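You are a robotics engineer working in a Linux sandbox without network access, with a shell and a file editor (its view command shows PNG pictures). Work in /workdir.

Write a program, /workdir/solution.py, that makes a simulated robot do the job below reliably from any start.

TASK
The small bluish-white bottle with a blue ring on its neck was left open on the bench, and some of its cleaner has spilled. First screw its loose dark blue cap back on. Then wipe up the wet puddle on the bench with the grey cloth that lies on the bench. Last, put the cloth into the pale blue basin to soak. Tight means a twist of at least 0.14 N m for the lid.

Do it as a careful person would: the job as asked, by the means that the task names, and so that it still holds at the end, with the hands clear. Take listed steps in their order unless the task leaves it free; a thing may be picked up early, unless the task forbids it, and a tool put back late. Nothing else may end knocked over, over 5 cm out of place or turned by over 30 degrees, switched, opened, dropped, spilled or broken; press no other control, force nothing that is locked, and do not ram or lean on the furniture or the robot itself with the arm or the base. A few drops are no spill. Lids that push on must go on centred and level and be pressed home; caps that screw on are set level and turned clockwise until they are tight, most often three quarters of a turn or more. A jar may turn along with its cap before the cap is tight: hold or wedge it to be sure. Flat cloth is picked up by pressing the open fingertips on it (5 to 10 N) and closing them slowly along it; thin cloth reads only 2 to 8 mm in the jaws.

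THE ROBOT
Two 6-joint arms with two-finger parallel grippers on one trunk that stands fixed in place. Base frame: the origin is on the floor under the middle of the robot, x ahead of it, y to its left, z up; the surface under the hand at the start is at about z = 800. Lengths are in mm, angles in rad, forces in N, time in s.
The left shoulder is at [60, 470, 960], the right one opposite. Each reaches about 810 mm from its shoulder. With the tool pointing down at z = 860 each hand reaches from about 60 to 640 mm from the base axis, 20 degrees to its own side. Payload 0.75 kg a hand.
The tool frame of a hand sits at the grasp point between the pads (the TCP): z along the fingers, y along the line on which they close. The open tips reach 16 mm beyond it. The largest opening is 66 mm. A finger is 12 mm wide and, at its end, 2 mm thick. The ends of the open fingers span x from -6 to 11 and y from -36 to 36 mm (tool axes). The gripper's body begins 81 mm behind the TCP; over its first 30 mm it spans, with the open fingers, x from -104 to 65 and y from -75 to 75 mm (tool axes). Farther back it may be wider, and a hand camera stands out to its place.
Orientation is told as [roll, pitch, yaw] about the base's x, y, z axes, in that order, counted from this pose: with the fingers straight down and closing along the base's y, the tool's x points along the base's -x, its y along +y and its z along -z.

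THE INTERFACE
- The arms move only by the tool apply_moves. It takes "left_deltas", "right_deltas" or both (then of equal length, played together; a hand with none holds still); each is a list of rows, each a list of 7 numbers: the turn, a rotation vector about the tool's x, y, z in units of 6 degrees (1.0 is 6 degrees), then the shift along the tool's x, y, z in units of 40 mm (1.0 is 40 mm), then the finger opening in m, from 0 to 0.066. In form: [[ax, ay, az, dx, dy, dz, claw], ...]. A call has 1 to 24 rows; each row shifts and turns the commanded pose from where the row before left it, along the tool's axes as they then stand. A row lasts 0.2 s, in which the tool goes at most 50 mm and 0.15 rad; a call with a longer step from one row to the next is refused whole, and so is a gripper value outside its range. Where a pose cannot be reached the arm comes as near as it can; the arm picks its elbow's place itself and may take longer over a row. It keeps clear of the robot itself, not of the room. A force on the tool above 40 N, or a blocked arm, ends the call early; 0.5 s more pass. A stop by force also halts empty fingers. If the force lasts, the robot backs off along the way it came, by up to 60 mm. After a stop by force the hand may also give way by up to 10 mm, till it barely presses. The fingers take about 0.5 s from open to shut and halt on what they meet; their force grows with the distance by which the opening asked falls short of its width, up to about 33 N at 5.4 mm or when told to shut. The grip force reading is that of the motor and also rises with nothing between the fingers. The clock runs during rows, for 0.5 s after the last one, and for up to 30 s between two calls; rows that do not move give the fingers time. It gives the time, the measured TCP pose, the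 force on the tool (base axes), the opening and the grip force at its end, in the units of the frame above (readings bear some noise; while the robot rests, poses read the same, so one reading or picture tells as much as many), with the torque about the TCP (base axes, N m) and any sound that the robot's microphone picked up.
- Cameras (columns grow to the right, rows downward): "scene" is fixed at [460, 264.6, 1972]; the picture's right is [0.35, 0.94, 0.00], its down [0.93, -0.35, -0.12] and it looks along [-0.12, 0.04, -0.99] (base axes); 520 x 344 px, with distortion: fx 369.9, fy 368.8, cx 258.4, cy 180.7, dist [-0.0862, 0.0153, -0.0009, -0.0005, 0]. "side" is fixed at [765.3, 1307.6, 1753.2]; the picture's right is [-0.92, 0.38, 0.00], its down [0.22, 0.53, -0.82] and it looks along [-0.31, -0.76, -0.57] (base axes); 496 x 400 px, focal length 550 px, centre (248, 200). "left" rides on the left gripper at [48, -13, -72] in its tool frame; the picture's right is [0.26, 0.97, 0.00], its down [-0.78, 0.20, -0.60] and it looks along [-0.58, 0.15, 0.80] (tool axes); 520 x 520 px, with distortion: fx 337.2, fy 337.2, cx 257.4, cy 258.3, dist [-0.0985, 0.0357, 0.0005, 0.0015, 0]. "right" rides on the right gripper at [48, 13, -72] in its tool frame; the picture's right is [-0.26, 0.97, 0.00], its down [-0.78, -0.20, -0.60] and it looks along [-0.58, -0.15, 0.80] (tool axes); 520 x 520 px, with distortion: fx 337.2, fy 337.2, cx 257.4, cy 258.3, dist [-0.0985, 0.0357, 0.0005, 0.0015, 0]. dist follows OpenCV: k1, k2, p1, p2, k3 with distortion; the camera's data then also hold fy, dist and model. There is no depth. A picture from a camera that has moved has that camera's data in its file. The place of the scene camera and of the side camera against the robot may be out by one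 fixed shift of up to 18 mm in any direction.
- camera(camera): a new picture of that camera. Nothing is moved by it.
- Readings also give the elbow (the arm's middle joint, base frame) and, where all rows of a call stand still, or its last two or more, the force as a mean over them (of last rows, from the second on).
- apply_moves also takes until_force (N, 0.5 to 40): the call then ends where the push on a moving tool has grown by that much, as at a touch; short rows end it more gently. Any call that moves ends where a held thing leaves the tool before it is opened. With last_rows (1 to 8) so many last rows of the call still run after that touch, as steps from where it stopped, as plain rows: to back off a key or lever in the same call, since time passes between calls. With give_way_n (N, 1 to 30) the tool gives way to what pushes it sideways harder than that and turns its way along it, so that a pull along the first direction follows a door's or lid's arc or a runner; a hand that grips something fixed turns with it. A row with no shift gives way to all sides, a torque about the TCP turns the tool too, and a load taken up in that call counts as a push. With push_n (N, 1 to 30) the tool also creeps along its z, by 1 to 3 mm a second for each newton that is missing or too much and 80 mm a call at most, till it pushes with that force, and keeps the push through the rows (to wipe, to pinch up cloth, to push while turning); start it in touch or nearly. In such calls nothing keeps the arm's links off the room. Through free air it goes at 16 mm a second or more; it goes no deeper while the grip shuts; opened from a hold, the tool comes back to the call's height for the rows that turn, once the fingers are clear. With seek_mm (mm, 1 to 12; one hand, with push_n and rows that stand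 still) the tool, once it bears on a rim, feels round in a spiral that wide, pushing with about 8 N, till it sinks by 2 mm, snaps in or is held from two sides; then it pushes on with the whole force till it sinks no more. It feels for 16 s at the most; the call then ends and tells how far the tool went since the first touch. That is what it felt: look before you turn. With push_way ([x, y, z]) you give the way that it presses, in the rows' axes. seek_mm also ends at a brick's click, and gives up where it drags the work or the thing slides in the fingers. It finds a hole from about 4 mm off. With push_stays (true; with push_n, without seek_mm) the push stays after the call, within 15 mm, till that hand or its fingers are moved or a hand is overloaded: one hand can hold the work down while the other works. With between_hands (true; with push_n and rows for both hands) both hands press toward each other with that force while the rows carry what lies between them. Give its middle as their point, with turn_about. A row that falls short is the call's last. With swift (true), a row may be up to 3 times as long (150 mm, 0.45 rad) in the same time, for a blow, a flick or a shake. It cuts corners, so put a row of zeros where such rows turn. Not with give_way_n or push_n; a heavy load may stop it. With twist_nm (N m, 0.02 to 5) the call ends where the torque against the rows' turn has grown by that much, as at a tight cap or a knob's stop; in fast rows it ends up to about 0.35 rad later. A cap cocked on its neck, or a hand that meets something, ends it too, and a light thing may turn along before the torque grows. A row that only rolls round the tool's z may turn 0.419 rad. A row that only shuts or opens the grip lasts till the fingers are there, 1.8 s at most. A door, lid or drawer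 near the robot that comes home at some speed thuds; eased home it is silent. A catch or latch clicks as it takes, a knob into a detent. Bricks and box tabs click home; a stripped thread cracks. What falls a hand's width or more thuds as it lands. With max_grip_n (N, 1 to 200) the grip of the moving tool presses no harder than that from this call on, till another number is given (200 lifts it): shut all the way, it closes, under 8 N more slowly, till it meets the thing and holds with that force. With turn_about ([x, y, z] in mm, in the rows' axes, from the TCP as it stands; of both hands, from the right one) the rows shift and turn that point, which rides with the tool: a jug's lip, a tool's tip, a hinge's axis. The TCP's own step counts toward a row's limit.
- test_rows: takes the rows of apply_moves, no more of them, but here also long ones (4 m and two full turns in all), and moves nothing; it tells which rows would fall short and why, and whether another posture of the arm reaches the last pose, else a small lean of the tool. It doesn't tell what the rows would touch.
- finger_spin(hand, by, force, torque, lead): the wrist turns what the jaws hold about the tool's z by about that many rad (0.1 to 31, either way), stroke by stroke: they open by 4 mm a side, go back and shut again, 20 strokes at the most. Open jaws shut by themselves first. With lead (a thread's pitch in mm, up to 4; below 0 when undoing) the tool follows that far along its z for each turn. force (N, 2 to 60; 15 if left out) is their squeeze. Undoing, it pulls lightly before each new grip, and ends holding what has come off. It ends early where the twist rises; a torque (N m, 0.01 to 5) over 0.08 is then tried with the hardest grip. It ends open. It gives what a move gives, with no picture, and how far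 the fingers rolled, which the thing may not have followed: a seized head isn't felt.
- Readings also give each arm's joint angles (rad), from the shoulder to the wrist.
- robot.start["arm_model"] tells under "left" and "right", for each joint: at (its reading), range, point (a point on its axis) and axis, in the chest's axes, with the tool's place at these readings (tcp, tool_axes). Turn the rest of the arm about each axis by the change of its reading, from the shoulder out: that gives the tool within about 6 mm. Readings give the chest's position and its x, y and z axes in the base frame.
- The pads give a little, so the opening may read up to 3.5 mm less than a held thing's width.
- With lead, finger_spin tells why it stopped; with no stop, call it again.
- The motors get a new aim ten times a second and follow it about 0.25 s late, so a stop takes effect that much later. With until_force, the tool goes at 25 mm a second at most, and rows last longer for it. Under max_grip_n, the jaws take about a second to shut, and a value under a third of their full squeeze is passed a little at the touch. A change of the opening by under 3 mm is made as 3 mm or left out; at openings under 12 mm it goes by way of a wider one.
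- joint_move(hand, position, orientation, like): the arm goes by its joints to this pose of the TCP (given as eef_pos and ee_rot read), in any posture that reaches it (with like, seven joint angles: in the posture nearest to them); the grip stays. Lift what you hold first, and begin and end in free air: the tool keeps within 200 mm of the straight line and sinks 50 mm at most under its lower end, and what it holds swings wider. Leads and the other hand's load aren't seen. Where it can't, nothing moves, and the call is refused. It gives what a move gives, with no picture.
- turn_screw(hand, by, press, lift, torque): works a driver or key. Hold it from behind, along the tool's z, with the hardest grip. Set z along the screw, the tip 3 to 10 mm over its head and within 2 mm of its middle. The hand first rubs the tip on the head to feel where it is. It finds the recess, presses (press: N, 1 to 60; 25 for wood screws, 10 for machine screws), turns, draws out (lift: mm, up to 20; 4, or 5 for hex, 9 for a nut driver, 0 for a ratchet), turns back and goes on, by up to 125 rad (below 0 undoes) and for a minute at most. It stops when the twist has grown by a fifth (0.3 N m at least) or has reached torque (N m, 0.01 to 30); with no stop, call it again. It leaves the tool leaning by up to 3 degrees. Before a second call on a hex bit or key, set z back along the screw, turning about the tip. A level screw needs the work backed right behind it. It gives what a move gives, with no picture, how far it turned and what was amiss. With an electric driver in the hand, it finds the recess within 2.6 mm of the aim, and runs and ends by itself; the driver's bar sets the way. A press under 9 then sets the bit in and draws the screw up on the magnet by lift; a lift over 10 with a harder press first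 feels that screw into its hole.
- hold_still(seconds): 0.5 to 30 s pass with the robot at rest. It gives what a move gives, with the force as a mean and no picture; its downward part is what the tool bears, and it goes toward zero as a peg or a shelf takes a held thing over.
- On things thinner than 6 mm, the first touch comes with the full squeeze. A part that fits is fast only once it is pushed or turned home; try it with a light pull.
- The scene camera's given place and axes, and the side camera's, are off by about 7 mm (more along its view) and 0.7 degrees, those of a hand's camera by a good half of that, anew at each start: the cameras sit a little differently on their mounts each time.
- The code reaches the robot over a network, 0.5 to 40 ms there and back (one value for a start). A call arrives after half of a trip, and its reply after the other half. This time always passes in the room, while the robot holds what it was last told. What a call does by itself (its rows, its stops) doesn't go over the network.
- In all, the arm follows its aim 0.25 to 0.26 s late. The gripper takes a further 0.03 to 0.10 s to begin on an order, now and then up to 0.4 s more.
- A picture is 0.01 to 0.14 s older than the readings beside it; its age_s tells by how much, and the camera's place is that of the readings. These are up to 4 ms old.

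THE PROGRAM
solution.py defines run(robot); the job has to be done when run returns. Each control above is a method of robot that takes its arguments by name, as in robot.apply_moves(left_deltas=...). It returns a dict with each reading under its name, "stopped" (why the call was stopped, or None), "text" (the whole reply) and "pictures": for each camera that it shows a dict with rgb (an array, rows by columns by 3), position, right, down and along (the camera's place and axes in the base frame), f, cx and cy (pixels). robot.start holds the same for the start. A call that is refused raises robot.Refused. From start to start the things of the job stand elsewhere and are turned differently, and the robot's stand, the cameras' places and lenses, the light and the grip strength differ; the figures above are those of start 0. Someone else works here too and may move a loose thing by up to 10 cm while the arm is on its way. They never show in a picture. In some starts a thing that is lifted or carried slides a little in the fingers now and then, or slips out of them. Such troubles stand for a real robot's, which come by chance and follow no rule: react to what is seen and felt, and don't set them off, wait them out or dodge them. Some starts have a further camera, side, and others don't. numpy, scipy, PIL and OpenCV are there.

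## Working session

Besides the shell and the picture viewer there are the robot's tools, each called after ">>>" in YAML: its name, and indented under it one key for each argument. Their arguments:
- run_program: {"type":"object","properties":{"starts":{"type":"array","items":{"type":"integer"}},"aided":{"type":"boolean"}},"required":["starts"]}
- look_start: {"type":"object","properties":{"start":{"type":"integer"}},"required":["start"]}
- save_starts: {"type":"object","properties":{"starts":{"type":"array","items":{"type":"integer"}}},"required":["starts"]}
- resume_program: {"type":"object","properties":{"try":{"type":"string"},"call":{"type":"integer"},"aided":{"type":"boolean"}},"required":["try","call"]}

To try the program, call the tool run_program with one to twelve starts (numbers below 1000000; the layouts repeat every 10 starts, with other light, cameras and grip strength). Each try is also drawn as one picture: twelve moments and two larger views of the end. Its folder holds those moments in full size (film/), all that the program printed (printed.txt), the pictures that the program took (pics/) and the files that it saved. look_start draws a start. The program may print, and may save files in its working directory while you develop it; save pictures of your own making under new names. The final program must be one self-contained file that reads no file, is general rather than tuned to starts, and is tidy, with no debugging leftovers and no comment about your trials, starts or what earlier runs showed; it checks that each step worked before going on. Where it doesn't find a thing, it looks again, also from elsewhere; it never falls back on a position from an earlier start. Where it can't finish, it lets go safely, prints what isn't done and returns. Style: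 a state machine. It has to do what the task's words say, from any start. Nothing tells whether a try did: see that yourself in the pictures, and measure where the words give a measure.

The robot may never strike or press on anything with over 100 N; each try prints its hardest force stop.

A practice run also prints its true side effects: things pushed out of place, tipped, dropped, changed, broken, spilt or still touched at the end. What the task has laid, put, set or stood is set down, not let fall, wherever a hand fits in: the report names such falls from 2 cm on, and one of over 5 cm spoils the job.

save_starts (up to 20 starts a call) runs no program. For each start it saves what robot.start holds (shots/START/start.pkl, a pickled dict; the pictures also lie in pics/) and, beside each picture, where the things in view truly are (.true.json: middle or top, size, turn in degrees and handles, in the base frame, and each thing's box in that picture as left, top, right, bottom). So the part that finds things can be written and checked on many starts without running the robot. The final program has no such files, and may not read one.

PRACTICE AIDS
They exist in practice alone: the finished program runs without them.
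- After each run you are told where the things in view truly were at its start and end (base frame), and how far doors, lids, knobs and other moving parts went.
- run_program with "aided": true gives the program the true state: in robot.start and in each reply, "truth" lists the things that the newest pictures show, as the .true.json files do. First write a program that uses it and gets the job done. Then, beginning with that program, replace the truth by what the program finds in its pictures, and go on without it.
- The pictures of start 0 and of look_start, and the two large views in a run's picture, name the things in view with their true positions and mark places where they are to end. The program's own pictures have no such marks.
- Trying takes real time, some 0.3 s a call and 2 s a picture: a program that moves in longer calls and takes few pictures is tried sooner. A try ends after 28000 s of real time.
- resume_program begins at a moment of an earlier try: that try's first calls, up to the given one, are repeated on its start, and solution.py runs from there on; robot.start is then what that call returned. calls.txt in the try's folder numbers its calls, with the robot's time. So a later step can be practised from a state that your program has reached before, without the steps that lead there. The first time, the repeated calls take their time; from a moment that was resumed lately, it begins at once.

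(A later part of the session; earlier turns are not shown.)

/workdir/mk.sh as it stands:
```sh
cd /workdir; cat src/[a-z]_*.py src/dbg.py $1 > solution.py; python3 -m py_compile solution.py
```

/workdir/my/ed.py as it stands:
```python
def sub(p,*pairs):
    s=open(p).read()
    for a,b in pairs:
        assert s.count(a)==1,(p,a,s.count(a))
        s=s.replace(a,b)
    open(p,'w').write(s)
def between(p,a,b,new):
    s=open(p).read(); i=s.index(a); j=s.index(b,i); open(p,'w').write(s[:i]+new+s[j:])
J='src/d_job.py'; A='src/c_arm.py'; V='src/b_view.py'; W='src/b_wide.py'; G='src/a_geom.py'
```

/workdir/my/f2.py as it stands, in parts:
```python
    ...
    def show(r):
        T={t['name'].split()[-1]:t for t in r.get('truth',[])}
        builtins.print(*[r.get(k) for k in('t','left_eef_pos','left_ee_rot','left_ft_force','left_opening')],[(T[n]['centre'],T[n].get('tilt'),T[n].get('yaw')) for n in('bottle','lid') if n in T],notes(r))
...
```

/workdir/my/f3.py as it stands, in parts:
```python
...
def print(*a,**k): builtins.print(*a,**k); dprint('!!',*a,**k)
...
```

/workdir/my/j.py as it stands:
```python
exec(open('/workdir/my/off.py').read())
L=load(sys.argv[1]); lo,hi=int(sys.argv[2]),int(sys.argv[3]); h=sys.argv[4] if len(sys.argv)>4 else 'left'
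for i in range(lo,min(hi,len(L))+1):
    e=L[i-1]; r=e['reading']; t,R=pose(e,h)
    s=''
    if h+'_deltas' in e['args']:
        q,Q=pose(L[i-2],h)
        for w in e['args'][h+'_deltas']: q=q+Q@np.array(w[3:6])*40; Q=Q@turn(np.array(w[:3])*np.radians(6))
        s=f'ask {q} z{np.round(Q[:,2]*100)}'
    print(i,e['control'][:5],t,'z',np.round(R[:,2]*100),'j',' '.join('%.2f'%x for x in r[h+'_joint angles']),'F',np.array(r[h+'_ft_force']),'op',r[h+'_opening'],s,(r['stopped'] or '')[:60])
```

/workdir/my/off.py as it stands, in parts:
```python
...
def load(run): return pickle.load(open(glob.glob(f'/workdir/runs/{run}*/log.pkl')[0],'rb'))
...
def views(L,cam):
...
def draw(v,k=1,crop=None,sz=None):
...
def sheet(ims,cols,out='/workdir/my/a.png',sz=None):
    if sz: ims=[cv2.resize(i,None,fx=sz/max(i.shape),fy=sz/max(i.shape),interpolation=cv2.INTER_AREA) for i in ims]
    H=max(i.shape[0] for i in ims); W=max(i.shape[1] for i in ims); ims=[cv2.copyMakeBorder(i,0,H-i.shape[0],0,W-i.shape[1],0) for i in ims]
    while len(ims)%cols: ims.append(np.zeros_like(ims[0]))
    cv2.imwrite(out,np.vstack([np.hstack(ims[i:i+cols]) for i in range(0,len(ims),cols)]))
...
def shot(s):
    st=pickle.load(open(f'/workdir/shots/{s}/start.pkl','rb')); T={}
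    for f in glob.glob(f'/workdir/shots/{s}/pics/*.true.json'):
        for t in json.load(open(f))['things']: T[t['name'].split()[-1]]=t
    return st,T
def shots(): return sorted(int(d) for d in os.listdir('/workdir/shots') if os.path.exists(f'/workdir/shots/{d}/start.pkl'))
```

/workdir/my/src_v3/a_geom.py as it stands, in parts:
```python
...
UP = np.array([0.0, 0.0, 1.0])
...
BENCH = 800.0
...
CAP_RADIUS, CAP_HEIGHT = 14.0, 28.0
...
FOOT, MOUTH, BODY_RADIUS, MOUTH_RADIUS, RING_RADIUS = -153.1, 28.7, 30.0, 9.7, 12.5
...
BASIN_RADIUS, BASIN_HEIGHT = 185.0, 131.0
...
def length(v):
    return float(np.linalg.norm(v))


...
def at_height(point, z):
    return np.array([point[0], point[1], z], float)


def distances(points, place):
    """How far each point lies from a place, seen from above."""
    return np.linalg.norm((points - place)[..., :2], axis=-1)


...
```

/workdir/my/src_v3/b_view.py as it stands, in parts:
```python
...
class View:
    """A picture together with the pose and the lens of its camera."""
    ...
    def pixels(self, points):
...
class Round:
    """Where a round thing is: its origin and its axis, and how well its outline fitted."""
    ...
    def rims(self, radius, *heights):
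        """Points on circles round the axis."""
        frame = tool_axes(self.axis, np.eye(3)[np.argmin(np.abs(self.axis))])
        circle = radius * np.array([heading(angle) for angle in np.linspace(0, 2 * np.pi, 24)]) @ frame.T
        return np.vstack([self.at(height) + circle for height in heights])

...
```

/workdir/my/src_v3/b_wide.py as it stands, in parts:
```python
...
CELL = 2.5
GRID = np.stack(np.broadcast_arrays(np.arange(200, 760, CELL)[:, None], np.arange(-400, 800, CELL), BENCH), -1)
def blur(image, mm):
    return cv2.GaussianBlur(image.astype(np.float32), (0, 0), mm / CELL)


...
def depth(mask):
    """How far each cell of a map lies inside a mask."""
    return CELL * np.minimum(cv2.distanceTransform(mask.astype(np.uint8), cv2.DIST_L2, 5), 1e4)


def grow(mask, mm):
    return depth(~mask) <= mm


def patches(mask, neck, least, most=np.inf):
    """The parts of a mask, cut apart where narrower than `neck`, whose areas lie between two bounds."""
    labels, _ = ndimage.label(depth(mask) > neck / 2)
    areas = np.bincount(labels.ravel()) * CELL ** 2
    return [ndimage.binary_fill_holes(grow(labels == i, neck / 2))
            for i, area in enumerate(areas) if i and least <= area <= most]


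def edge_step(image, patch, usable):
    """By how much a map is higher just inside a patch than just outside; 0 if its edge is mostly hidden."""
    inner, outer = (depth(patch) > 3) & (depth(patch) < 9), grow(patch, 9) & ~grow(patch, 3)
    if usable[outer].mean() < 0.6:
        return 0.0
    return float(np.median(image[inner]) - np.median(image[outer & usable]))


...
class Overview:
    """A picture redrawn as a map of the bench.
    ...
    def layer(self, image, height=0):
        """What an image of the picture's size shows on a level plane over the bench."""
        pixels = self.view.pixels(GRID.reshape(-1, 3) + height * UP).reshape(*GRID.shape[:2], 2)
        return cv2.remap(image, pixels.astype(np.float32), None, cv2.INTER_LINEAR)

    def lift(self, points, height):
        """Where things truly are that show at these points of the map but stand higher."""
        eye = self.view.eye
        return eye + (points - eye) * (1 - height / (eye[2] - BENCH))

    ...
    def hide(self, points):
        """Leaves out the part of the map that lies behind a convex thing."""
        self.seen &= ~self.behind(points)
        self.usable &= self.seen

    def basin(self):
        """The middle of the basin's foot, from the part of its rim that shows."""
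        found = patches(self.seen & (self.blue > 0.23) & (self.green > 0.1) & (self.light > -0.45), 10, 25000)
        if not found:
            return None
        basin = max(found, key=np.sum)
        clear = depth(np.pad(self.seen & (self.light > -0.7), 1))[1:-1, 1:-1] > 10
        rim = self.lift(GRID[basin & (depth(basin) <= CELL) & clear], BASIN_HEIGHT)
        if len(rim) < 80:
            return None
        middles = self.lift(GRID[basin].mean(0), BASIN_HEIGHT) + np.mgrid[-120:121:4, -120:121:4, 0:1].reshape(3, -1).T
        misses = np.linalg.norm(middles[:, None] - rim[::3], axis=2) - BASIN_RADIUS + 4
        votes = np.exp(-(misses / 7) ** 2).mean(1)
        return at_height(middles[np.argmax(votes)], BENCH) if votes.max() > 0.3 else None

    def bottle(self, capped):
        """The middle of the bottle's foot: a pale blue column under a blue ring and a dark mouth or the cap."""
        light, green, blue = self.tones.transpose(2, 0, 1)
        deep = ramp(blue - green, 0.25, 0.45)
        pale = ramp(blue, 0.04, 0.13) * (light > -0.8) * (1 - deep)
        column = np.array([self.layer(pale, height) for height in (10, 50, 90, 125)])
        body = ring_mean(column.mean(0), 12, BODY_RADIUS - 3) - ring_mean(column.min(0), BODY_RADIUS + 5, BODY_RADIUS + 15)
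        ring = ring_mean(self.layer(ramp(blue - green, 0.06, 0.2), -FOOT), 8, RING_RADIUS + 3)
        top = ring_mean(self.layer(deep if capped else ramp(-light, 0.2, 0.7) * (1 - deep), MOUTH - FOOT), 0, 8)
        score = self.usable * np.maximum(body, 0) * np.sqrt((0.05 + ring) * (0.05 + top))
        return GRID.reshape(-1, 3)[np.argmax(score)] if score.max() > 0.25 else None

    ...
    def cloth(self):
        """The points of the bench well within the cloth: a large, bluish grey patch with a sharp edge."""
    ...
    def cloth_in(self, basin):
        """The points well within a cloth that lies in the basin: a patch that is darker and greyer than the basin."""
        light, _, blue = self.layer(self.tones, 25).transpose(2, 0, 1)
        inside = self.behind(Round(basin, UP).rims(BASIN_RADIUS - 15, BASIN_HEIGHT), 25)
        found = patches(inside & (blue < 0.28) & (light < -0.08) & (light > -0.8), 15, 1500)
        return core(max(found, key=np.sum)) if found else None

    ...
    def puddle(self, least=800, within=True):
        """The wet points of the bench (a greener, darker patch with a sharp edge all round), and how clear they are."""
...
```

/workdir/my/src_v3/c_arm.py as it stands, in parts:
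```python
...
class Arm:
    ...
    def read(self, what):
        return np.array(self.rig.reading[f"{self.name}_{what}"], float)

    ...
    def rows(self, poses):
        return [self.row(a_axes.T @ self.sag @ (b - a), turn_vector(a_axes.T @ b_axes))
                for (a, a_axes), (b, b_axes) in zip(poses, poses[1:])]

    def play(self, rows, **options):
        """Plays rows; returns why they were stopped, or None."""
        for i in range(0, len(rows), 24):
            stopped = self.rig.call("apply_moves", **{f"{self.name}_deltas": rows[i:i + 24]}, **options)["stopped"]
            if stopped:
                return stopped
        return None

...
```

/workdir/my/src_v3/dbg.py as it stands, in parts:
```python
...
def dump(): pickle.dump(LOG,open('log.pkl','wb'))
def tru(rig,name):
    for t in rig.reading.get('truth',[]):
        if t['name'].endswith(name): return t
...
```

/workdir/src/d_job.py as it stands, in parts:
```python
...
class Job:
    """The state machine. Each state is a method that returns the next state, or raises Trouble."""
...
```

```bash
cd /workdir && for s in 21 22 24 25 27 29; do grep -A4 "INJECT inspect" runs/026_start$s/dbg.txt | cut -c1-100 | grep "seen\|cloth \["; done; cat > my/h4.py <<'EOF'
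exec(open('/workdir/my/off.py').read())
ims=[]
for s in (21,22,24,25,27,29):
    L=load(f'026_start{s}'); v=views(L,'scene')[-2]; print(s,v.i,Overview(v).basin()); ims.append(draw(v))
sheet(ims,3)
EOF
python3 my/h4.py
```

```text
  [117] cloth [ 406.5  443.7 1163.7] 18.1
  seen basin [499.5 446.9] bottle [302.5  17.9] cap [307.9 111. ]* cloth [ 528.5 -110.2] puddle [437
  [111] cloth [ 508.6  491.3 1178.1] 7.6
  seen basin [438.2 460.6] bottle [277.5  -5. ] cap [308.5 114.6]* cloth [523.1 -15.2] puddle [413.7
  [105] cloth [ 367.2  463.4 1165.3] 8.9
  seen basin [444.9 454.7] bottle [290.  20.] cap [359.2 112.1]* cloth [577.8 -92.6] puddle [488.7  
  [105] cloth [ 455.3  414.3 1169. ] 13.8
  seen basin [515.6 403.5] bottle [291.8  65.8] cap [311.8 176. ]* cloth [517.8 -39.9] puddle [427.3
  [98] cloth [ 403.4  375.2 1171.5] 13.6
  seen basin [401.2 373.9] bottle [392.5 -55. ] cap [310.2 123.5]* cloth [526.4 -88.6] puddle [431.3
  [108] cloth [ 546.1  453.6 1185.9] 5.3
  seen basin [471.8 457.2] bottle [336.1   7.8] cap [357.7 172.5]* cloth [499.1 -35.6] puddle [481.9
21 118 [494.5 444.  800. ]
22 112 [438.2 460.6 800. ]
24 106 [444.9 454.7 800. ]
25 106 [518.8 400.2 800. ]
27 99 [629.5 438.3 800. ]
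29 109 [455.7 464.4 800. ]
```

View /workdir/my/a.png

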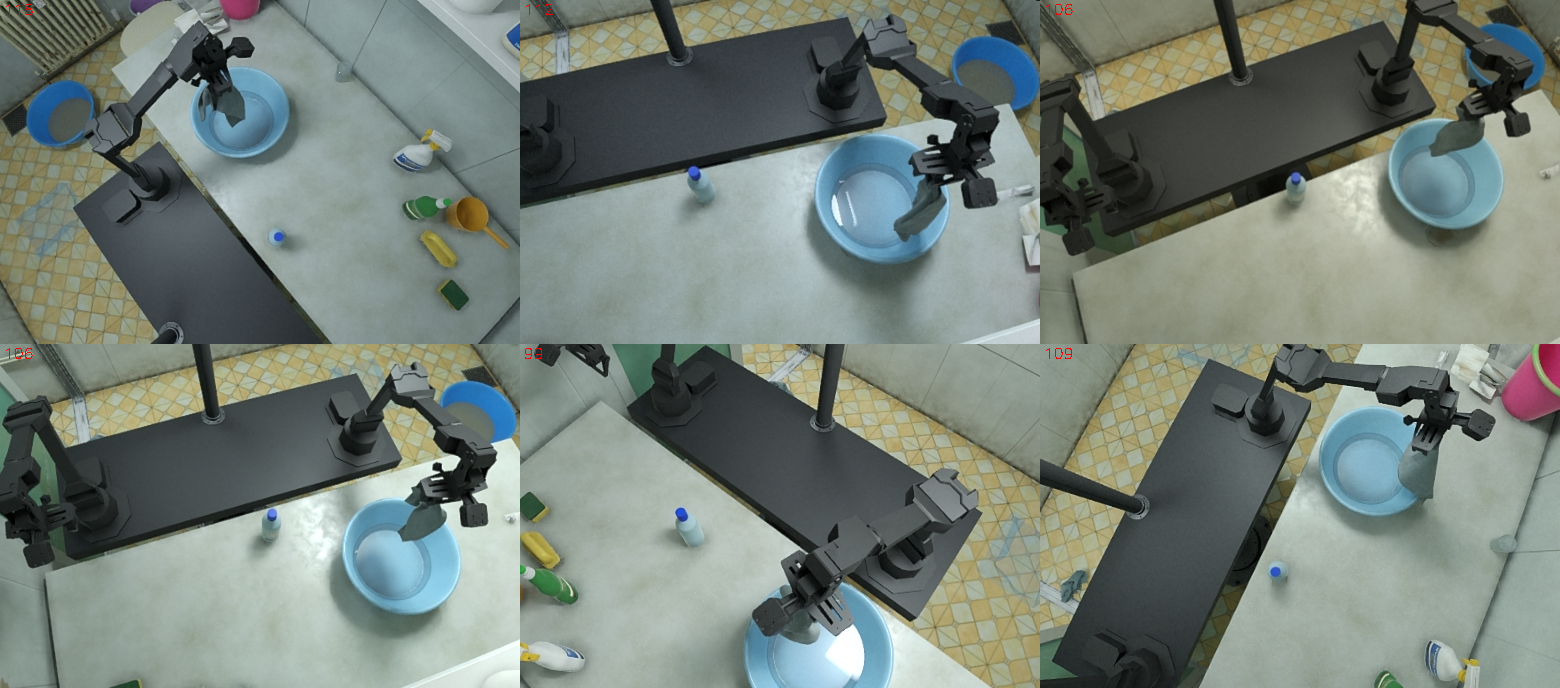

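```bash
cd /workdir && cat > my/mkb.py <<'EOF'
exec(open('/workdir/my/off.py').read())
BAS={0:(469,518),1:(479,462),2:(441,473),4:(424,459),5:(511,402),6:(575,470),7:(426,436),8:(406,482),9:(464,461)}
out=[]
for d in sorted(sum((glob.glob(f'runs/{r}_*') for r in '017 018 022 023 026'.split()),[])):
    try: L=pickle.load(open(d+'/log.pkl','rb'))
    except Exception: continue
    s=int(d.split('start')[1])
    for i,e in enumerate(L):
        for cam in('scene','side'):
            if e['pictures'] and cam in e['pictures']: out.append((f'{d[5:]}:{i+1}:{cam}',e['pictures'][cam],BAS[s%10]))
for s in shots():
    st,T=shot(s)
    for cam in('scene','side'):
        if cam in st['pictures']: out.append((f'shot{s}:{cam}',st['pictures'][cam],BAS[s%10]))
pickle.dump(out,open('my/basins.pkl','wb')); print(len(out))
EOF
cat > my/h5.py <<'EOF'
exec(open('/workdir/my/off.py').read())
from multiprocessing import Pool
D=pickle.load(open('my/basins.pkl','rb'))
def f(k):
    n,p,t=D[k]; b=Overview(View(p)).basin(); return None if b is None else b[:2]-t
with Pool(4) as P: R=P.map(f,range(len(D)))
first={}; ims=[]; E=[]
for (n,p,t),r in zip(D,R):
    key=n.split(':')[0]+n.split(':')[-1]
    if r is None: print(n,'none'); ims.append(draw(View(p))); continue
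    first.setdefault(key,r); e=length(r-first[key]); E.append((e,length(r)))
    if e>12 or length(r)>36: print(n,r,first[key]); ims.append(draw(View(p)))
print(len(D),np.percentile(E,[50,90,99,100],axis=0).T)
if ims: sheet(ims[:12],4,sz=390)
EOF
nproc; python3 my/mkb.py; python3 my/h5.py
```

```text
2
303
026_start27:99:scene [203.5   2.3] [13.9  1.7]
shot16:side none
303 [[  0.1   1.8   8.  189.5]
 [ 11.   21.4  26.9 203.5]]
```

```bash
cd /workdir && cat > my/h6.py <<'EOF'
exec(open('/workdir/my/off.py').read())
D={n:p for n,p,t in pickle.load(open('my/basins.pkl','rb'))}
ims=[]
for n in('026_start27:99:scene','shot16:side'):
    o=Overview(View(D[n])); m=o.seen & (o.blue > 0.23) & (o.green > 0.1) & (o.light > -0.45)
    found=patches(m,10,25000); im=o.layer(o.view.rgb)[...,::-1].astype(np.uint8).copy(); ims.append(im.copy())
    im[m]=(im[m]*0.5).astype(np.uint8)
    if found:
        b=max(found,key=np.sum); clear = depth(np.pad(o.seen & (o.light > -0.7), 1))[1:-1, 1:-1] > 10
        im[b&(depth(b)<=CELL)&clear]=(0,0,255)
    ims.append(im)
sheet([cv2.resize(i,None,fx=1.5,fy=1.5) for i in ims],2)
EOF
python3 my/h6.py
```

```text
(no output)
```

View /workdir/my/a.png

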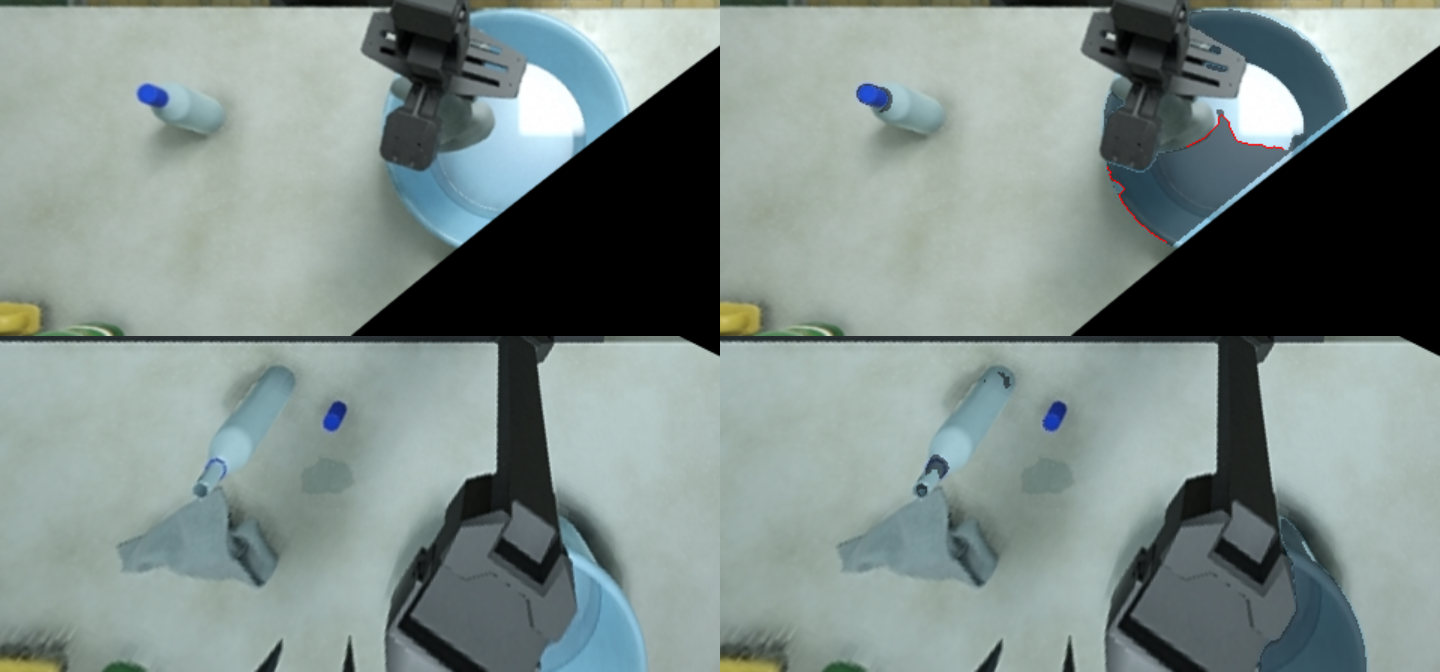

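```bash
cd /workdir && python3 - <<'EOF'
exec(open('my/ed.py').read())
between(W,'    def basin(self):','    def bottle(self, capped):','''    def basin(self):
        """The middle of the basin's foot, from the parts of its rim that show."""
        found = patches(self.seen & (self.blue > 0.23) & (self.green > 0.1) & (self.light > -0.45), 10, 6000)
        if not found:
            return None
        basin = np.any(found, 0)
        edge = basin & (depth(basin) <= CELL) & (depth(np.pad(self.seen & (self.light > -0.7), 1))[1:-1, 1:-1] > 10)
        rim, inward = self.lift(GRID[edge][::3], BASIN_HEIGHT), np.dstack(np.gradient(blur(basin, 8)))[edge][::3]
        middles = self.lift(GRID[basin].mean(0), BASIN_HEIGHT) + np.mgrid[-140:141:4, -140:141:4, 0:1].reshape(3, -1).T
        radii = distances(middles[:, None], rim)
        facing = ((middles[:, None] - rim)[..., :2] * inward).sum(2) > 0.9 * radii * np.linalg.norm(inward, axis=1)
        arcs = 3 * CELL * (facing * np.exp(-((radii - BASIN_RADIUS + 4) / 7) ** 2)).sum(1)
        self.arc = arcs.max()
        return at_height(middles[np.argmax(arcs)], BENCH) if arcs.max() > 220 else None

''')
s=open('my/h5.py').read().replace("b=Overview(View(p)).basin(); return None if b is None else b[:2]-t","o=Overview(View(p)); b=o.basin(); a=getattr(o,'arc',0)\n    if a<400: print(n,round(a))\n    return None if b is None else b[:2]-t").replace('Pool(4)','Pool(2)')
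open('my/h5.py','w').write(s)
EOF
time python3 my/h5.py
```

```text
shot4:side 305
shot5:side 317
shot6:side 306
shot15:side 263
shot16:side 139
026_start27:99:scene 384
shot35:side 269
shot16:side none
303 [[ 0.1  1.9  5.3 11.5]
 [11.  21.3 25.5 36. ]]
real	0m28.812s
user	0m53.573s
sys	0m2.936s
```

```bash
cd /workdir && python3 - <<'EOF'
exec(open('my/ed.py').read())
sub(W,("        self.arc = arcs.max()\n",""))
EOF
python3 my/j.py 023_start100 72 98 | cut -c1-60; cat my/wrap.py > my/f4.py; cat >> my/f4.py <<'EOF'
PLAN={0:('pick_cloth',1,.9),1:('wipe',0,.6),2:('wipe',4,.5),4:('inspect',1,.3),5:('inspect',1,.5),6:('inspect',1,.7),7:('wipe',0,.9),8:('inspect',1,.95),9:('inspect',1,.42)}
BAS={0:(469,518),1:(479,462),2:(441,473),4:(424,459),5:(511,402),6:(575,470),7:(426,436),8:(406,482),9:(464,461)}
def run(robot):
    import sys
    job=Job(robot); b=tru(job.rig,'basin')['centre']; lay=min(BAS,key=lambda k:length(np.subtract(BAS[k],b[:2])))
    state,n,share=PLAN[lay]; N=[0]; hand=job.left; play=hand.play
    def inside():
        f=sys._getframe()
        while f:
            if f.f_code.co_name==state: return True
            f=f.f_back
    def faulty(rows,**o):
        if hand.holds=='cloth' and inside():
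            N[0]+=1
            if N[0]==n+1:
                k=int(len(rows)*share); play(rows[:k],**o); print('INJECT drop',state,hand.tcp)
                play([[0]*6+[0.05]]*4+[[0]*7]*4); return play(rows[k:],**o)
        return play(rows,**o)
    hand.play=faulty
    try: job.run()
    finally: dump()
EOF
sh mk.sh my/f4.py
```

```text
72 apply [487.6  -3.  855. ] z [ 30. -33. -89.] j 0.84 0.82 
73 apply [489.1  -5.4 893.5] z [ 33. -37. -87.] j 0.84 0.76 
74 apply [ 488.5   -4.3 1042.2] z [ 37. -42. -83.] j 0.84 0.
75 camer [ 488.5   -4.3 1042.2] z [ 37. -42. -83.] j 0.84 0.
76 apply [ 453.3  124.9 1029.6] z [   1.   -2. -100.] j 0.72
77 apply [454.9 128.8 888.2] z [   3.   -3. -100.] j 0.71 0.
78 apply [452.6 132.4 859.6] z [  -1.    1. -100.] j 0.71 0.
79 apply [455.9 129.1 835.7] z [   1.   -0. -100.] j 0.71 0.
80 apply [397.9 135.4 831.9] z [   1.   -0. -100.] j 0.78 0.
81 apply [415.5 190.7 831. ] z [   2.   -1. -100.] j 0.67 0.
82 apply [438.  131.6 831.6] z [   1.   -1. -100.] j 0.73 0.
83 apply [392.5 178.9 831. ] z [   2.   -2. -100.] j 0.72 0.
84 apply [381.5 187.6 894.3] z [  -3.    3. -100.] j 0.72 0.
85 apply [389.7 180.2 922. ] z [   2.   -1. -100.] j 0.72 0.
86 apply [ 390.1  180.2 1044.1] z [   2.   -2. -100.] j 0.72
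87 apply [ 385.7  184.1 1157.7] z [   5.   -4. -100.] j 0.72
88 apply [ 463.3  520.9 1169.1] z [  -0.   -1. -100.] j -0.1
89 camer [ 463.3  520.9 1169.1] z [  -0.   -1. -100.] j -0.1
90 apply [ 467.2  524.6 1011.3] z [  -3.   -0. -100.] j -0.1
91 apply [468.9 524.5 875.9] z [   4.    1. -100.] j -0.13 0
92 apply [464.5 522.6 861.3] z [   0.    0. -100.] j -0.13 0
93 apply [463.8 521.7 859.2] z [  -0.   -0. -100.] j -0.13 0
94 apply [460.7 521.  930.8] z [  -5.   -1. -100.] j -0.13 0
95 apply [ 460.6  521.  1045.3] z [  -5.   -1. -100.] j -0.1
96 apply [ 455.3  520.6 1114.7] z [  -3.   -1. -100.] j -0.1
97 joint [ 255.6  470.9 1147. ] z [  -1.   -0. -100.] j -0.0
98 camer [ 255.6  470.9 1147. ] z [  -1.   -0. -100.] j -0.0
```

>>> run_program:
  starts: [30,31,32,34,35,36,37,38,39]
  aided: true

```text
start 30: the program ran to its end; ended at 199 s after 123 calls; force stops 0; side effects: none; picture: runs/027_start30/film.png
truly, at the start (base frame, mm): tile wash bottle middle [286.0, 29.0, 891.0], turned -147.0 degrees; square grey cloth middle [519.0, -43.0, 818.0], its own corners [[547.0, 30.0, 803.0], [478.0, -51.0, 803.0], [532.0, -193.0, 803.0], [433.0, -22.0, 804.0]], 33% lying open; pale blue basin middle [469.0, 518.0, 866.0], turned -18.0 degrees; lid middle [310.0, 170.0, 814.0], turned -90.0 degrees
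truly, at the end (base frame, mm): tile wash bottle middle [288.0, 29.0, 891.0], turned -149.0 degrees; square grey cloth middle [482.0, 526.0, 828.0], its own corners [[430.0, 475.0, 807.0], [478.0, 496.0, 821.0], [510.0, 443.0, 807.0], [410.0, 484.0, 829.0]], 25% lying open; pale blue basin middle [469.0, 518.0, 866.0], turned -18.0 degrees
truly, parts that move: spray bottle trigger turns from 0 (shut) to 20 (open) degrees: -0 at the start, -0 to -0 on the way, -0 at the end; blue bench drawer slides from 0 (shut) to 330 (open) mm: 0 at the start, 0 to 0 on the way, 0 at the end
INJECT drop pick_cloth [483.3  -5.5 880.7]
pick_cloth: the cloth is not in the fingers
The job is done.

start 31: the program ran to its end; ended at 201 s after 124 calls; force stops 0; side effects: none; picture: runs/027_start31/film.png
truly, at the start (base frame, mm): tile wash bottle middle [297.0, 35.0, 891.0], turned -106.0 degrees; square grey cloth middle [519.0, -93.0, 818.0], its own corners [[547.0, -20.0, 803.0], [478.0, -101.0, 803.0], [532.0, -242.0, 803.0], [433.0, -72.0, 804.0]], 33% lying open; pale blue basin middle [479.0, 462.0, 866.0], turned -11.0 degrees; lid middle [310.0, 120.0, 814.0], turned -90.0 degrees
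truly, at the end (base frame, mm): tile wash bottle middle [282.0, 23.0, 891.0], turned -110.0 degrees; square grey cloth middle [478.0, 442.0, 826.0], its own corners [[403.0, 464.0, 807.0], [484.0, 412.0, 811.0], [462.0, 393.0, 807.0], [421.0, 391.0, 814.0]], 25% lying open; pale blue basin middle [479.0, 462.0, 866.0], turned -11.0 degrees
truly, parts that move: spray bottle trigger turns from 0 (shut) to 20 (open) degrees: -0 at the start, -0 to -0 on the way, -0 at the end
INJECT drop wipe [ 464.    13.6 1035.2]
wipe: the cloth is not in the fingers
The job is done.

start 32: the program ran to its end; ended at 179 s after 112 calls; force stops 0; side effects: none; picture: runs/027_start32/film.png
truly, at the start (base frame, mm): tile wash bottle middle [300.0, 9.0, 891.0], turned -25.0 degrees; square grey cloth middle [519.0, -93.0, 818.0], its own corners [[547.0, -20.0, 803.0], [478.0, -101.0, 803.0], [532.0, -242.0, 803.0], [433.0, -72.0, 804.0]], 33% lying open; pale blue basin middle [441.0, 473.0, 866.0], turned -114.0 degrees; lid middle [310.0, 120.0, 814.0], turned -90.0 degrees
truly, at the end (base frame, mm): tile wash bottle middle [294.0, 5.0, 891.0], turned -25.0 degrees; square grey cloth middle [454.0, 449.0, 827.0], its own corners [[355.0, 439.0, 807.0], [468.0, 409.0, 830.0], [427.0, 390.0, 807.0], [392.0, 409.0, 818.0]], 25% lying open; pale blue basin middle [441.0, 473.0, 866.0], turned -114.0 degrees
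truly, parts that move: spray bottle trigger turns from 0 (shut) to 20 (open) degrees: -0 at the start, -0 to -0 on the way, -0 at the end; blue bench drawer slides from 0 (shut) to 330 (open) mm: 0 at the start, 0 to 0 on the way, 0 at the end
INJECT drop wipe [449.4 103.  825.5]
The job is done.

start 34: the program ran to its end; ended at 250 s after 150 calls; force stops 0; side effects: none; picture: runs/027_start34/film.png
truly, at the start (base frame, mm): tile wash bottle middle [289.0, 17.0, 891.0], turned 124.0 degrees; square grey cloth middle [569.0, -93.0, 818.0], its own corners [[597.0, -20.0, 803.0], [528.0, -101.0, 803.0], [582.0, -243.0, 803.0], [483.0, -72.0, 804.0]], 33% lying open; pale blue basin middle [424.0, 459.0, 866.0], turned -99.0 degrees; lid middle [360.0, 120.0, 814.0], turned -90.0 degrees
truly, at the end (base frame, mm): tile wash bottle middle [285.0, 19.0, 891.0], turned 124.0 degrees; square grey cloth middle [418.0, 449.0, 828.0], its own corners [[374.0, 425.0, 808.0], [380.0, 371.0, 843.0], [393.0, 391.0, 822.0], [386.0, 421.0, 885.0]], 27% lying open; pale blue basin middle [424.0, 459.0, 866.0], turned -99.0 degrees
truly, parts that move: yellow bench drawer slides from 0 (shut) to 330 (open) mm: 0 at the start, 0 to 0 on the way, 0 at the end; green bench drawer slides from 0 (shut) to 330 (open) mm: 0 at the start, 0 to 0 on the way, 0 at the end; spray bottle trigger turns from 0 (shut) to 20 (open) degrees: -0 at the start, -0 to -0 on the way, -0 at the end
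INJECT drop inspect [ 430.9  215.1 1149.1]
inspect: the cloth is not in the fingers
The job is done.

start 35: the program ran to its end; ended at 199 s after 142 calls; force stops 0; side effects: none; picture: runs/027_start35/film.png
truly, at the start (base frame, mm): tile wash bottle middle [314.0, 76.0, 891.0], turned 118.0 degrees; square grey cloth middle [519.0, -43.0, 818.0], its own corners [[547.0, 30.0, 803.0], [478.0, -51.0, 803.0], [532.0, -192.0, 803.0], [433.0, -22.0, 804.0]], 33% lying open; pale blue basin middle [511.0, 402.0, 866.0], turned -91.0 degrees; lid middle [310.0, 170.0, 814.0], turned -90.0 degrees
truly, at the end (base frame, mm): tile wash bottle middle [295.0, 59.0, 891.0], turned 118.0 degrees; square grey cloth middle [496.0, 323.0, 837.0], its own corners [[443.0, 355.0, 807.0], [428.0, 355.0, 851.0], [420.0, 287.0, 905.0], [491.0, 435.0, 820.0]], 22% lying open; pale blue basin middle [511.0, 402.0, 866.0], turned -91.0 degrees; lid middle [295.0, 59.0, 972.0], turned 105.0 degrees
truly, parts that move: spray bottle trigger turns from 0 (shut) to 20 (open) degrees: -0 at the start, -0 to -0 on the way, -0 at the end
INJECT drop inspect [ 453.2  272.4 1152.7]
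inspect: the cloth is not in the fingers
fetch_cloth: the cloth is out of reach
fetch_cloth: the cloth is out of reach
fetch_cloth: the cloth is out of reach
fetch_cloth: the cloth is out of reach
fetch_cloth: the cloth is out of reach
fetch_cloth: the cloth is out of reach
Not done: wiping up the puddle, putting the cloth in the basin.

start 36: the program ran to its end; ended at 186 s after 119 calls; force stops 0; side effects: none; picture: runs/027_start36/film.png
truly, at the start (base frame, mm): tile wash bottle middle [266.0, 71.0, 891.0], turned 10.0 degrees; square grey cloth middle [519.0, -43.0, 818.0], its own corners [[547.0, 30.0, 803.0], [478.0, -51.0, 803.0], [532.0, -192.0, 803.0], [433.0, -22.0, 804.0]], 33% lying open; pale blue basin middle [575.0, 470.0, 866.0], turned -5.0 degrees; lid middle [310.0, 170.0, 814.0], turned -90.0 degrees
truly, at the end (base frame, mm): tile wash bottle middle [266.0, 74.0, 891.0], turned 11.0 degrees; square grey cloth middle [560.0, 404.0, 828.0], its own corners [[491.0, 397.0, 812.0], [539.0, 351.0, 842.0], [608.0, 457.0, 836.0], [472.0, 389.0, 851.0]], 22% lying open; pale blue basin middle [575.0, 470.0, 866.0], turned -5.0 degrees; lid middle [266.0, 74.0, 972.0], turned -44.0 degrees
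truly, parts that move: spray bottle trigger turns from 0 (shut) to 20 (open) degrees: -0 at the start, -0 to -0 on the way, -0 at the end
INJECT drop inspect [ 522.3  368.8 1159.7]
inspect: the cloth is not in the fingers
The job is done.

start 37: the program ran to its end; ended at 203 s after 127 calls; force stops 0; side effects: none; picture: runs/027_start37/film.png
truly, at the start (base frame, mm): tile wash bottle middle [381.0, -53.0, 891.0], turned -20.0 degrees; square grey cloth middle [519.0, -93.0, 818.0], its own corners [[547.0, -20.0, 803.0], [478.0, -101.0, 803.0], [532.0, -242.0, 803.0], [433.0, -72.0, 804.0]], 33% lying open; pale blue basin middle [426.0, 436.0, 866.0], turned -175.0 degrees; lid middle [310.0, 120.0, 814.0], turned -90.0 degrees
truly, at the end (base frame, mm): tile wash bottle middle [381.0, -58.0, 891.0], turned -21.0 degrees; square grey cloth middle [446.0, 438.0, 829.0], its own corners [[356.0, 453.0, 807.0], [455.0, 454.0, 818.0], [451.0, 392.0, 807.0], [425.0, 384.0, 807.0]], 24% lying open; pale blue basin middle [426.0, 436.0, 866.0], turned -175.0 degrees
truly, parts that move: spray bottle trigger turns from 0 (shut) to 20 (open) degrees: -0 at the start, -0 to -0 on the way, -0 at the end
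INJECT drop wipe [ 465.2   58.6 1030.1]
wipe: the cloth is not in the fingers
The job is done.

start 38: the program ran to its end; ended at 191 s after 119 calls; force stops 0; side effects: none; picture: runs/027_start38/film.png
truly, at the start (base frame, mm): tile wash bottle middle [322.0, -5.0, 891.0], turned -12.0 degrees; square grey cloth middle [519.0, -93.0, 818.0], its own corners [[547.0, -20.0, 803.0], [478.0, -101.0, 803.0], [532.0, -242.0, 803.0], [433.0, -72.0, 804.0]], 33% lying open; pale blue basin middle [406.0, 482.0, 866.0], turned 8.0 degrees; lid middle [310.0, 120.0, 814.0], turned -90.0 degrees
truly, at the end (base frame, mm): tile wash bottle middle [313.0, -18.0, 891.0], turned -12.0 degrees; square grey cloth middle [424.0, 462.0, 823.0], its own corners [[328.0, 441.0, 807.0], [432.0, 391.0, 809.0], [454.0, 373.0, 829.0], [412.0, 404.0, 843.0]], 32% lying open; pale blue basin middle [406.0, 482.0, 866.0], turned 8.0 degrees
truly, parts that move: spray bottle trigger turns from 0 (shut) to 20 (open) degrees: -0 at the start, -0 to -0 on the way, -0 at the end
INJECT drop inspect [ 412.1  451.2 1167.4]
inspect: the cloth is not in the fingers
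The job is done.

start 39: the program ran to its end; ended at 168 s after 104 calls; force stops 0; side effects: none; picture: runs/027_start39/film.png
truly, at the start (base frame, mm): tile wash bottle middle [328.0, 17.0, 891.0], turned 3.0 degrees; square grey cloth middle [569.0, -43.0, 818.0], its own corners [[597.0, 30.0, 803.0], [528.0, -51.0, 803.0], [582.0, -192.0, 803.0], [483.0, -22.0, 804.0]], 33% lying open; pale blue basin middle [464.0, 461.0, 866.0], turned 179.0 degrees; lid middle [360.0, 170.0, 814.0], turned -90.0 degrees
truly, at the end (base frame, mm): tile wash bottle middle [328.0, 15.0, 891.0], turned 3.0 degrees; square grey cloth middle [467.0, 262.0, 816.0], its own corners [[364.0, 229.0, 803.0], [392.0, 297.0, 806.0], [474.0, 295.0, 803.0], [416.0, 234.0, 803.0]], 32% lying open; pale blue basin middle [464.0, 461.0, 866.0], turned 179.0 degrees
truly, parts that move: yellow bench drawer slides from 0 (shut) to 330 (open) mm: 0 at the start, 0 to 0 on the way, 0 at the end; green bench drawer slides from 0 (shut) to 330 (open) mm: 0 at the start, 0 to 0 on the way, 0 at the end; spray bottle trigger turns from 0 (shut) to 20 (open) degrees: -0 at the start, -0 to -0 on the way, -0 at the end
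INJECT drop inspect [ 454.5  286.7 1154.1]
inspect: the cloth is not in the fingers
fetch_cloth: the cloth is out of reach
fetch_cloth: the cloth is out of reach
fetch_cloth: the cloth is out of reach
fetch_cloth: the cloth is out of reach
fetch_cloth: the cloth is out of reach
fetch_cloth: the cloth is out of reach
Not done: putting the cloth in the basin.
```

```bash
cd /workdir && for s in 34 35 36 39; do grep -A14 "INJECT" runs/027_start$s/dbg.txt | cut -c1-150 | grep -v true; echo; done; cat > my/h4.py <<'EOF'
exec(open('/workdir/my/off.py').read())
ims=[]
for a in sys.argv[1:]:
    s,k=a.split(':'); L=load(s); v=views(L,'scene')[int(k)]; o=Overview(v); b=o.basin(); o.hide(np.vstack([Round(b, UP).rims(200, BASIN_HEIGHT), Round(b, UP).rims(135, 0)]))
    c=o.cloth(); tag='bench'
    if c is None: c=o.cloth_in(b); tag='basin'
    print(s,v.i,b,tag,None if c is None else (c.mean(0),len(c),distances(c,b).min(),distances(c,b).max()))
    q=v.pixels(b)[0]; v.last=[(v.pixels(c[::9]),'')] if c is not None else []
    ims.append(draw(v,2,420))
sheet(ims,min(3,len(ims)))
EOF
python3 my/h4.py 027_start34:-2 027_start34:-1 027_start35:-1 027_start36:-1 027_start39:-1 027_start38:-1
```

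```text
!! INJECT drop inspect [ 430.9  215.1 1149.1]
  [99] cloth [ 428.8  451.7 1161.6] 0.0
  seen basin [424.8 454.9] bottle [274.3   9.7] cap [358.3 112.1]* cloth [565.2 -98.9] puddle [469.2  95.8] [3.8 1.9] [ 9.8 -2.6]
!! inspect: the cloth is not in the fingers
== recover t=162.7 call=99
== lay_down t=162.7 call=99
== survey t=165.7 call=101
  seen basin [434.7 475.3]* bottle [292.5  22.5]* cap [358.3 112.1]* cloth [445.9 184.1] puddle [469.2  95.8] [3.8 1.9] [ 9.8 -2.6]
== pick_cloth t=179.5 call=116
  [127] cloth [ 444.5  180.8 1046.6] 10.7
== wipe t=202.8 call=127

!! INJECT drop inspect [ 453.2  272.4 1152.7]
  [99] cloth [ 513.2  399.6 1170.5] 0.0
  seen basin [516.5 400.7] bottle [298.2  62. ] cap [312.3 175.9]* cloth [519.  -41.3] puddle [427.9 151.3] [0.2 7.3] [-3.8  6.7]
!! inspect: the cloth is not in the fingers
== recover t=158.9 call=99
== lay_down t=158.9 call=99
== survey t=163.0 call=101
  seen basin [516.4 400.6] bottle [298.2  62. ] cap [312.3 175.9]* cloth [501.8 334.9] puddle [465.  213.4] [0.2 7.3] [-3.8  6.7]
== pick_cloth t=163.0 call=103
== fetch_cloth t=163.0 call=103

!! INJECT drop inspect [ 522.3  368.8 1159.7]
  [115] cloth [ 583.7  467.  1167.7] 0.0
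  seen basin [584.4 467.5] bottle [267.6  76.4] cap [314.5 171. ]* cloth [520.9 -38.3] puddle [427.9 151.1] [20.8  6.2] [19.4  6.6]
!! inspect: the cloth is not in the fingers
== recover t=182.9 call=115
== lay_down t=182.9 call=115
== survey t=186.3 call=117
  seen basin [584.4 467.5] bottle [267.6  76.4] cap [314.5 171. ]* cloth [546.7 410.6] puddle [427.9 151.1] [20.8  6.2] [19.4  6.6]
!! The job is done.

!! INJECT drop inspect [ 454.5  286.7 1154.1]
  [95] cloth [ 459.4  461.3 1178.8] 0.0
  seen basin [466.7 458.7] bottle [326.3  14.5] cap [357.6 171.2]* cloth [567.2 -45.2] puddle [473.8 150.2] [12.5  3.3] [5.1 5.6]
!! inspect: the cloth is not in the fingers
== recover t=159.4 call=95
== lay_down t=159.4 call=95
== survey t=162.7 call=97
  seen basin [466.6 459.3] bottle [326.3  14.5] cap [357.6 171.2]* cloth [438.4 235.8] puddle [473.8 150.2] [12.5  3.3] [5.1 5.6]
== pick_cloth t=162.7 call=99
== fetch_cloth t=162.7 call=99

027_start34 141 [419.6 456.5 800. ] basin (array([264., 466., 800.]), 120, np.float64(92.23273780204292), np.float64(189.84011022387853))
027_start34 150 [417.9 455.3 800. ] basin (array([391.6, 464.4, 800. ]), 323, np.float64(7.9392975185717365), np.float64(61.77377107659471))
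027_start35 138 [518.2 393.7 800. ] basin (array([503.4, 328. , 800. ]), 522, np.float64(21.927888597885207), np.float64(100.51682026763294))
027_start36 119 [564.4 461.1 800. ] basin (array([526.8, 404.1, 800. ]), 361, np.float64(45.89157278392495), np.float64(100.15419157252907))
027_start39 104 [457.9 454.8 800. ] bench (array([429.4, 231.4, 815. ]), 667, np.float64(188.7907935886857), np.float64(259.74727273955233))
027_start38 119 [409.3 482.3 800. ] basin (array([415.4, 467.4, 800. ]), 1273, np.float64(0.7128790711961654), np.float64(86.97172890097796))
```

View /workdir/my/a.png

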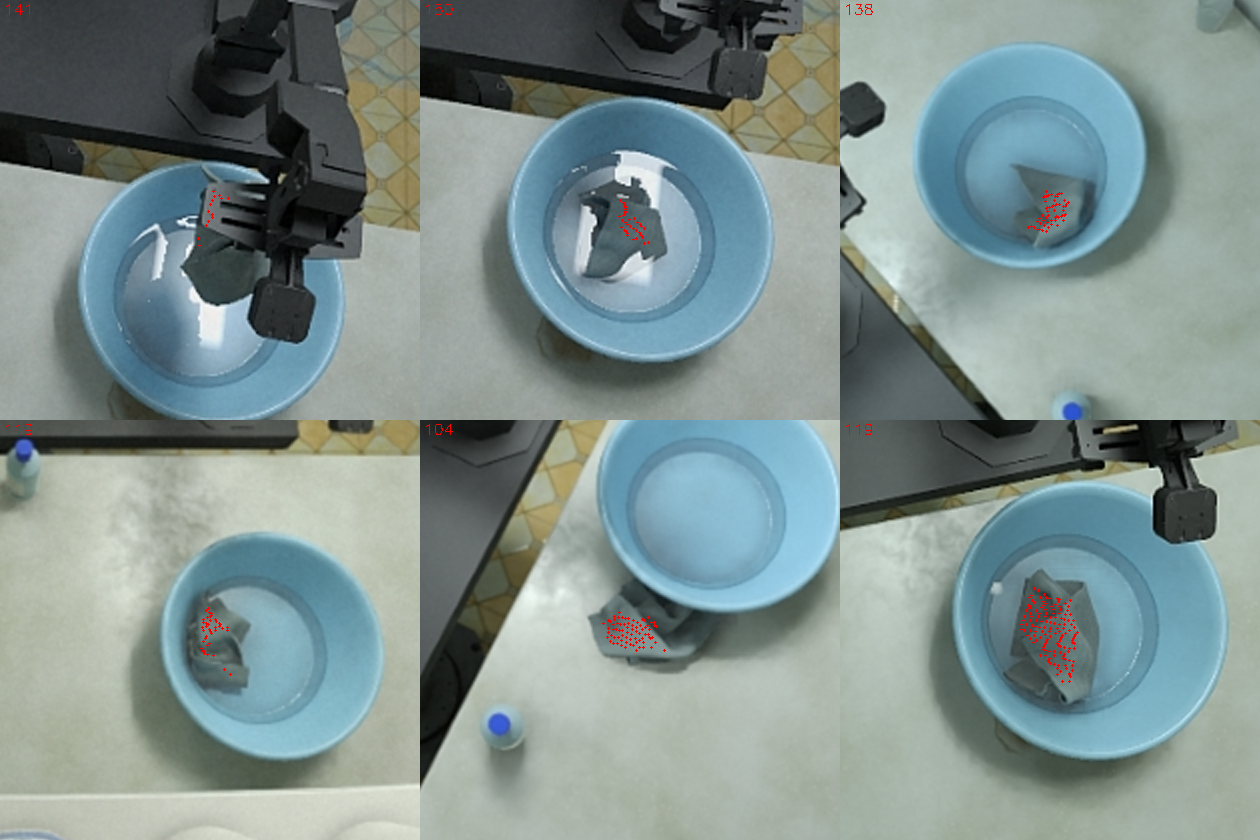

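```bash
cd /workdir && cat > my/h7.py <<'EOF'
exec(open('/workdir/my/off.py').read())
from multiprocessing import Pool
def prep(v,capped):
    o=Overview(v); b=o.basin()
    if b is not None: o.hide(np.vstack([Round(b, UP).rims(200, BASIN_HEIGHT), Round(b, UP).rims(135, 0)]))
    t=o.bottle(capped)
    if t is not None: o.hide(Round(t, UP).rims(BODY_RADIUS + 5, 0, 135)); o.hide(Round(t, UP).rims(CAP_RADIUS + 4, 135, 190))
    o.cloth(); return o
def score(o,within):
    wetness,bare=o.wetness()
    f=[(min(edge_step(wetness,p,bare)/0.04,-edge_step(o.light,p,bare)/0.12),p.sum()*6.25) for t in (0.015,0.022,0.03) for p in patches(within&(wetness>t),8,100,15000)]
    return np.round(max(f,default=(0,0)),2).tolist()
def f(d):
    try: L=pickle.load(open(d+'/log.pkl','rb'))
    except Exception: return []
    V=views(L,'scene'); p,c=prep(V[0],False).puddle()
    if p is None: return [f'{d} no puddle']
    w=[i for i,e in enumerate(L) if e['args'].get('push_n')==6]
    if not w: return []
    near=grow((np.linalg.norm(GRID[...,None,:2]-p[::6,:2],axis=-1)<3).any(-1),22); out=[]
    for v in V:
        if v.i>w[-1]:
            o=prep(v,True); a,b=score(o,distances(GRID,p.mean(0))<80),score(o,near)
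            if a[0]>0.15 or b[0]>0.15: out.append(f'{d[5:]} {v.i} first {c:.2f} old {a} new {b}')
    return out or ['ok']
with Pool(2) as P: R=sum(P.map(f,sorted(sum((glob.glob(f'runs/{r}_*') for r in sys.argv[1:]),[]))),[])
print(R.count('ok')); print('\n'.join(r for r in R if r!='ok'))
EOF
python3 my/h7.py 017 018 022 023 026 027
```

```text
40
018_start15 89 first 0.79 old [0.18, 900.0] new [0, 0]
018_start15 97 first 0.79 old [0.17, 925.0] new [0, 0]
022_start15 142 first 0.79 old [0.21, 831.25] new [0, 0]
022_start15 150 first 0.79 old [0.21, 843.75] new [0, 0]
027_start35 102 first 0.80 old [0.69, 650.0] new [0, 0]
027_start35 103 first 0.80 old [0.64, 600.0] new [0, 0]
027_start35 104 first 0.80 old [0.63, 637.5] new [0, 0]
027_start35 105 first 0.80 old [0.7, 350.0] new [0, 0]
027_start35 110 first 0.80 old [0.68, 581.25] new [0, 0]
027_start35 111 first 0.80 old [0.66, 393.75] new [0, 0]
027_start35 116 first 0.80 old [0.66, 656.25] new [0, 0]
027_start35 117 first 0.80 old [0.66, 368.75] new [0, 0]
027_start35 131 first 0.80 old [0.62, 1043.75] new [0, 0]
027_start35 132 first 0.80 old [0.67, 631.25] new [0, 0]
027_start35 137 first 0.80 old [0.61, 575.0] new [0, 0]
027_start35 138 first 0.80 old [0.69, 537.5] new [0, 0]
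```

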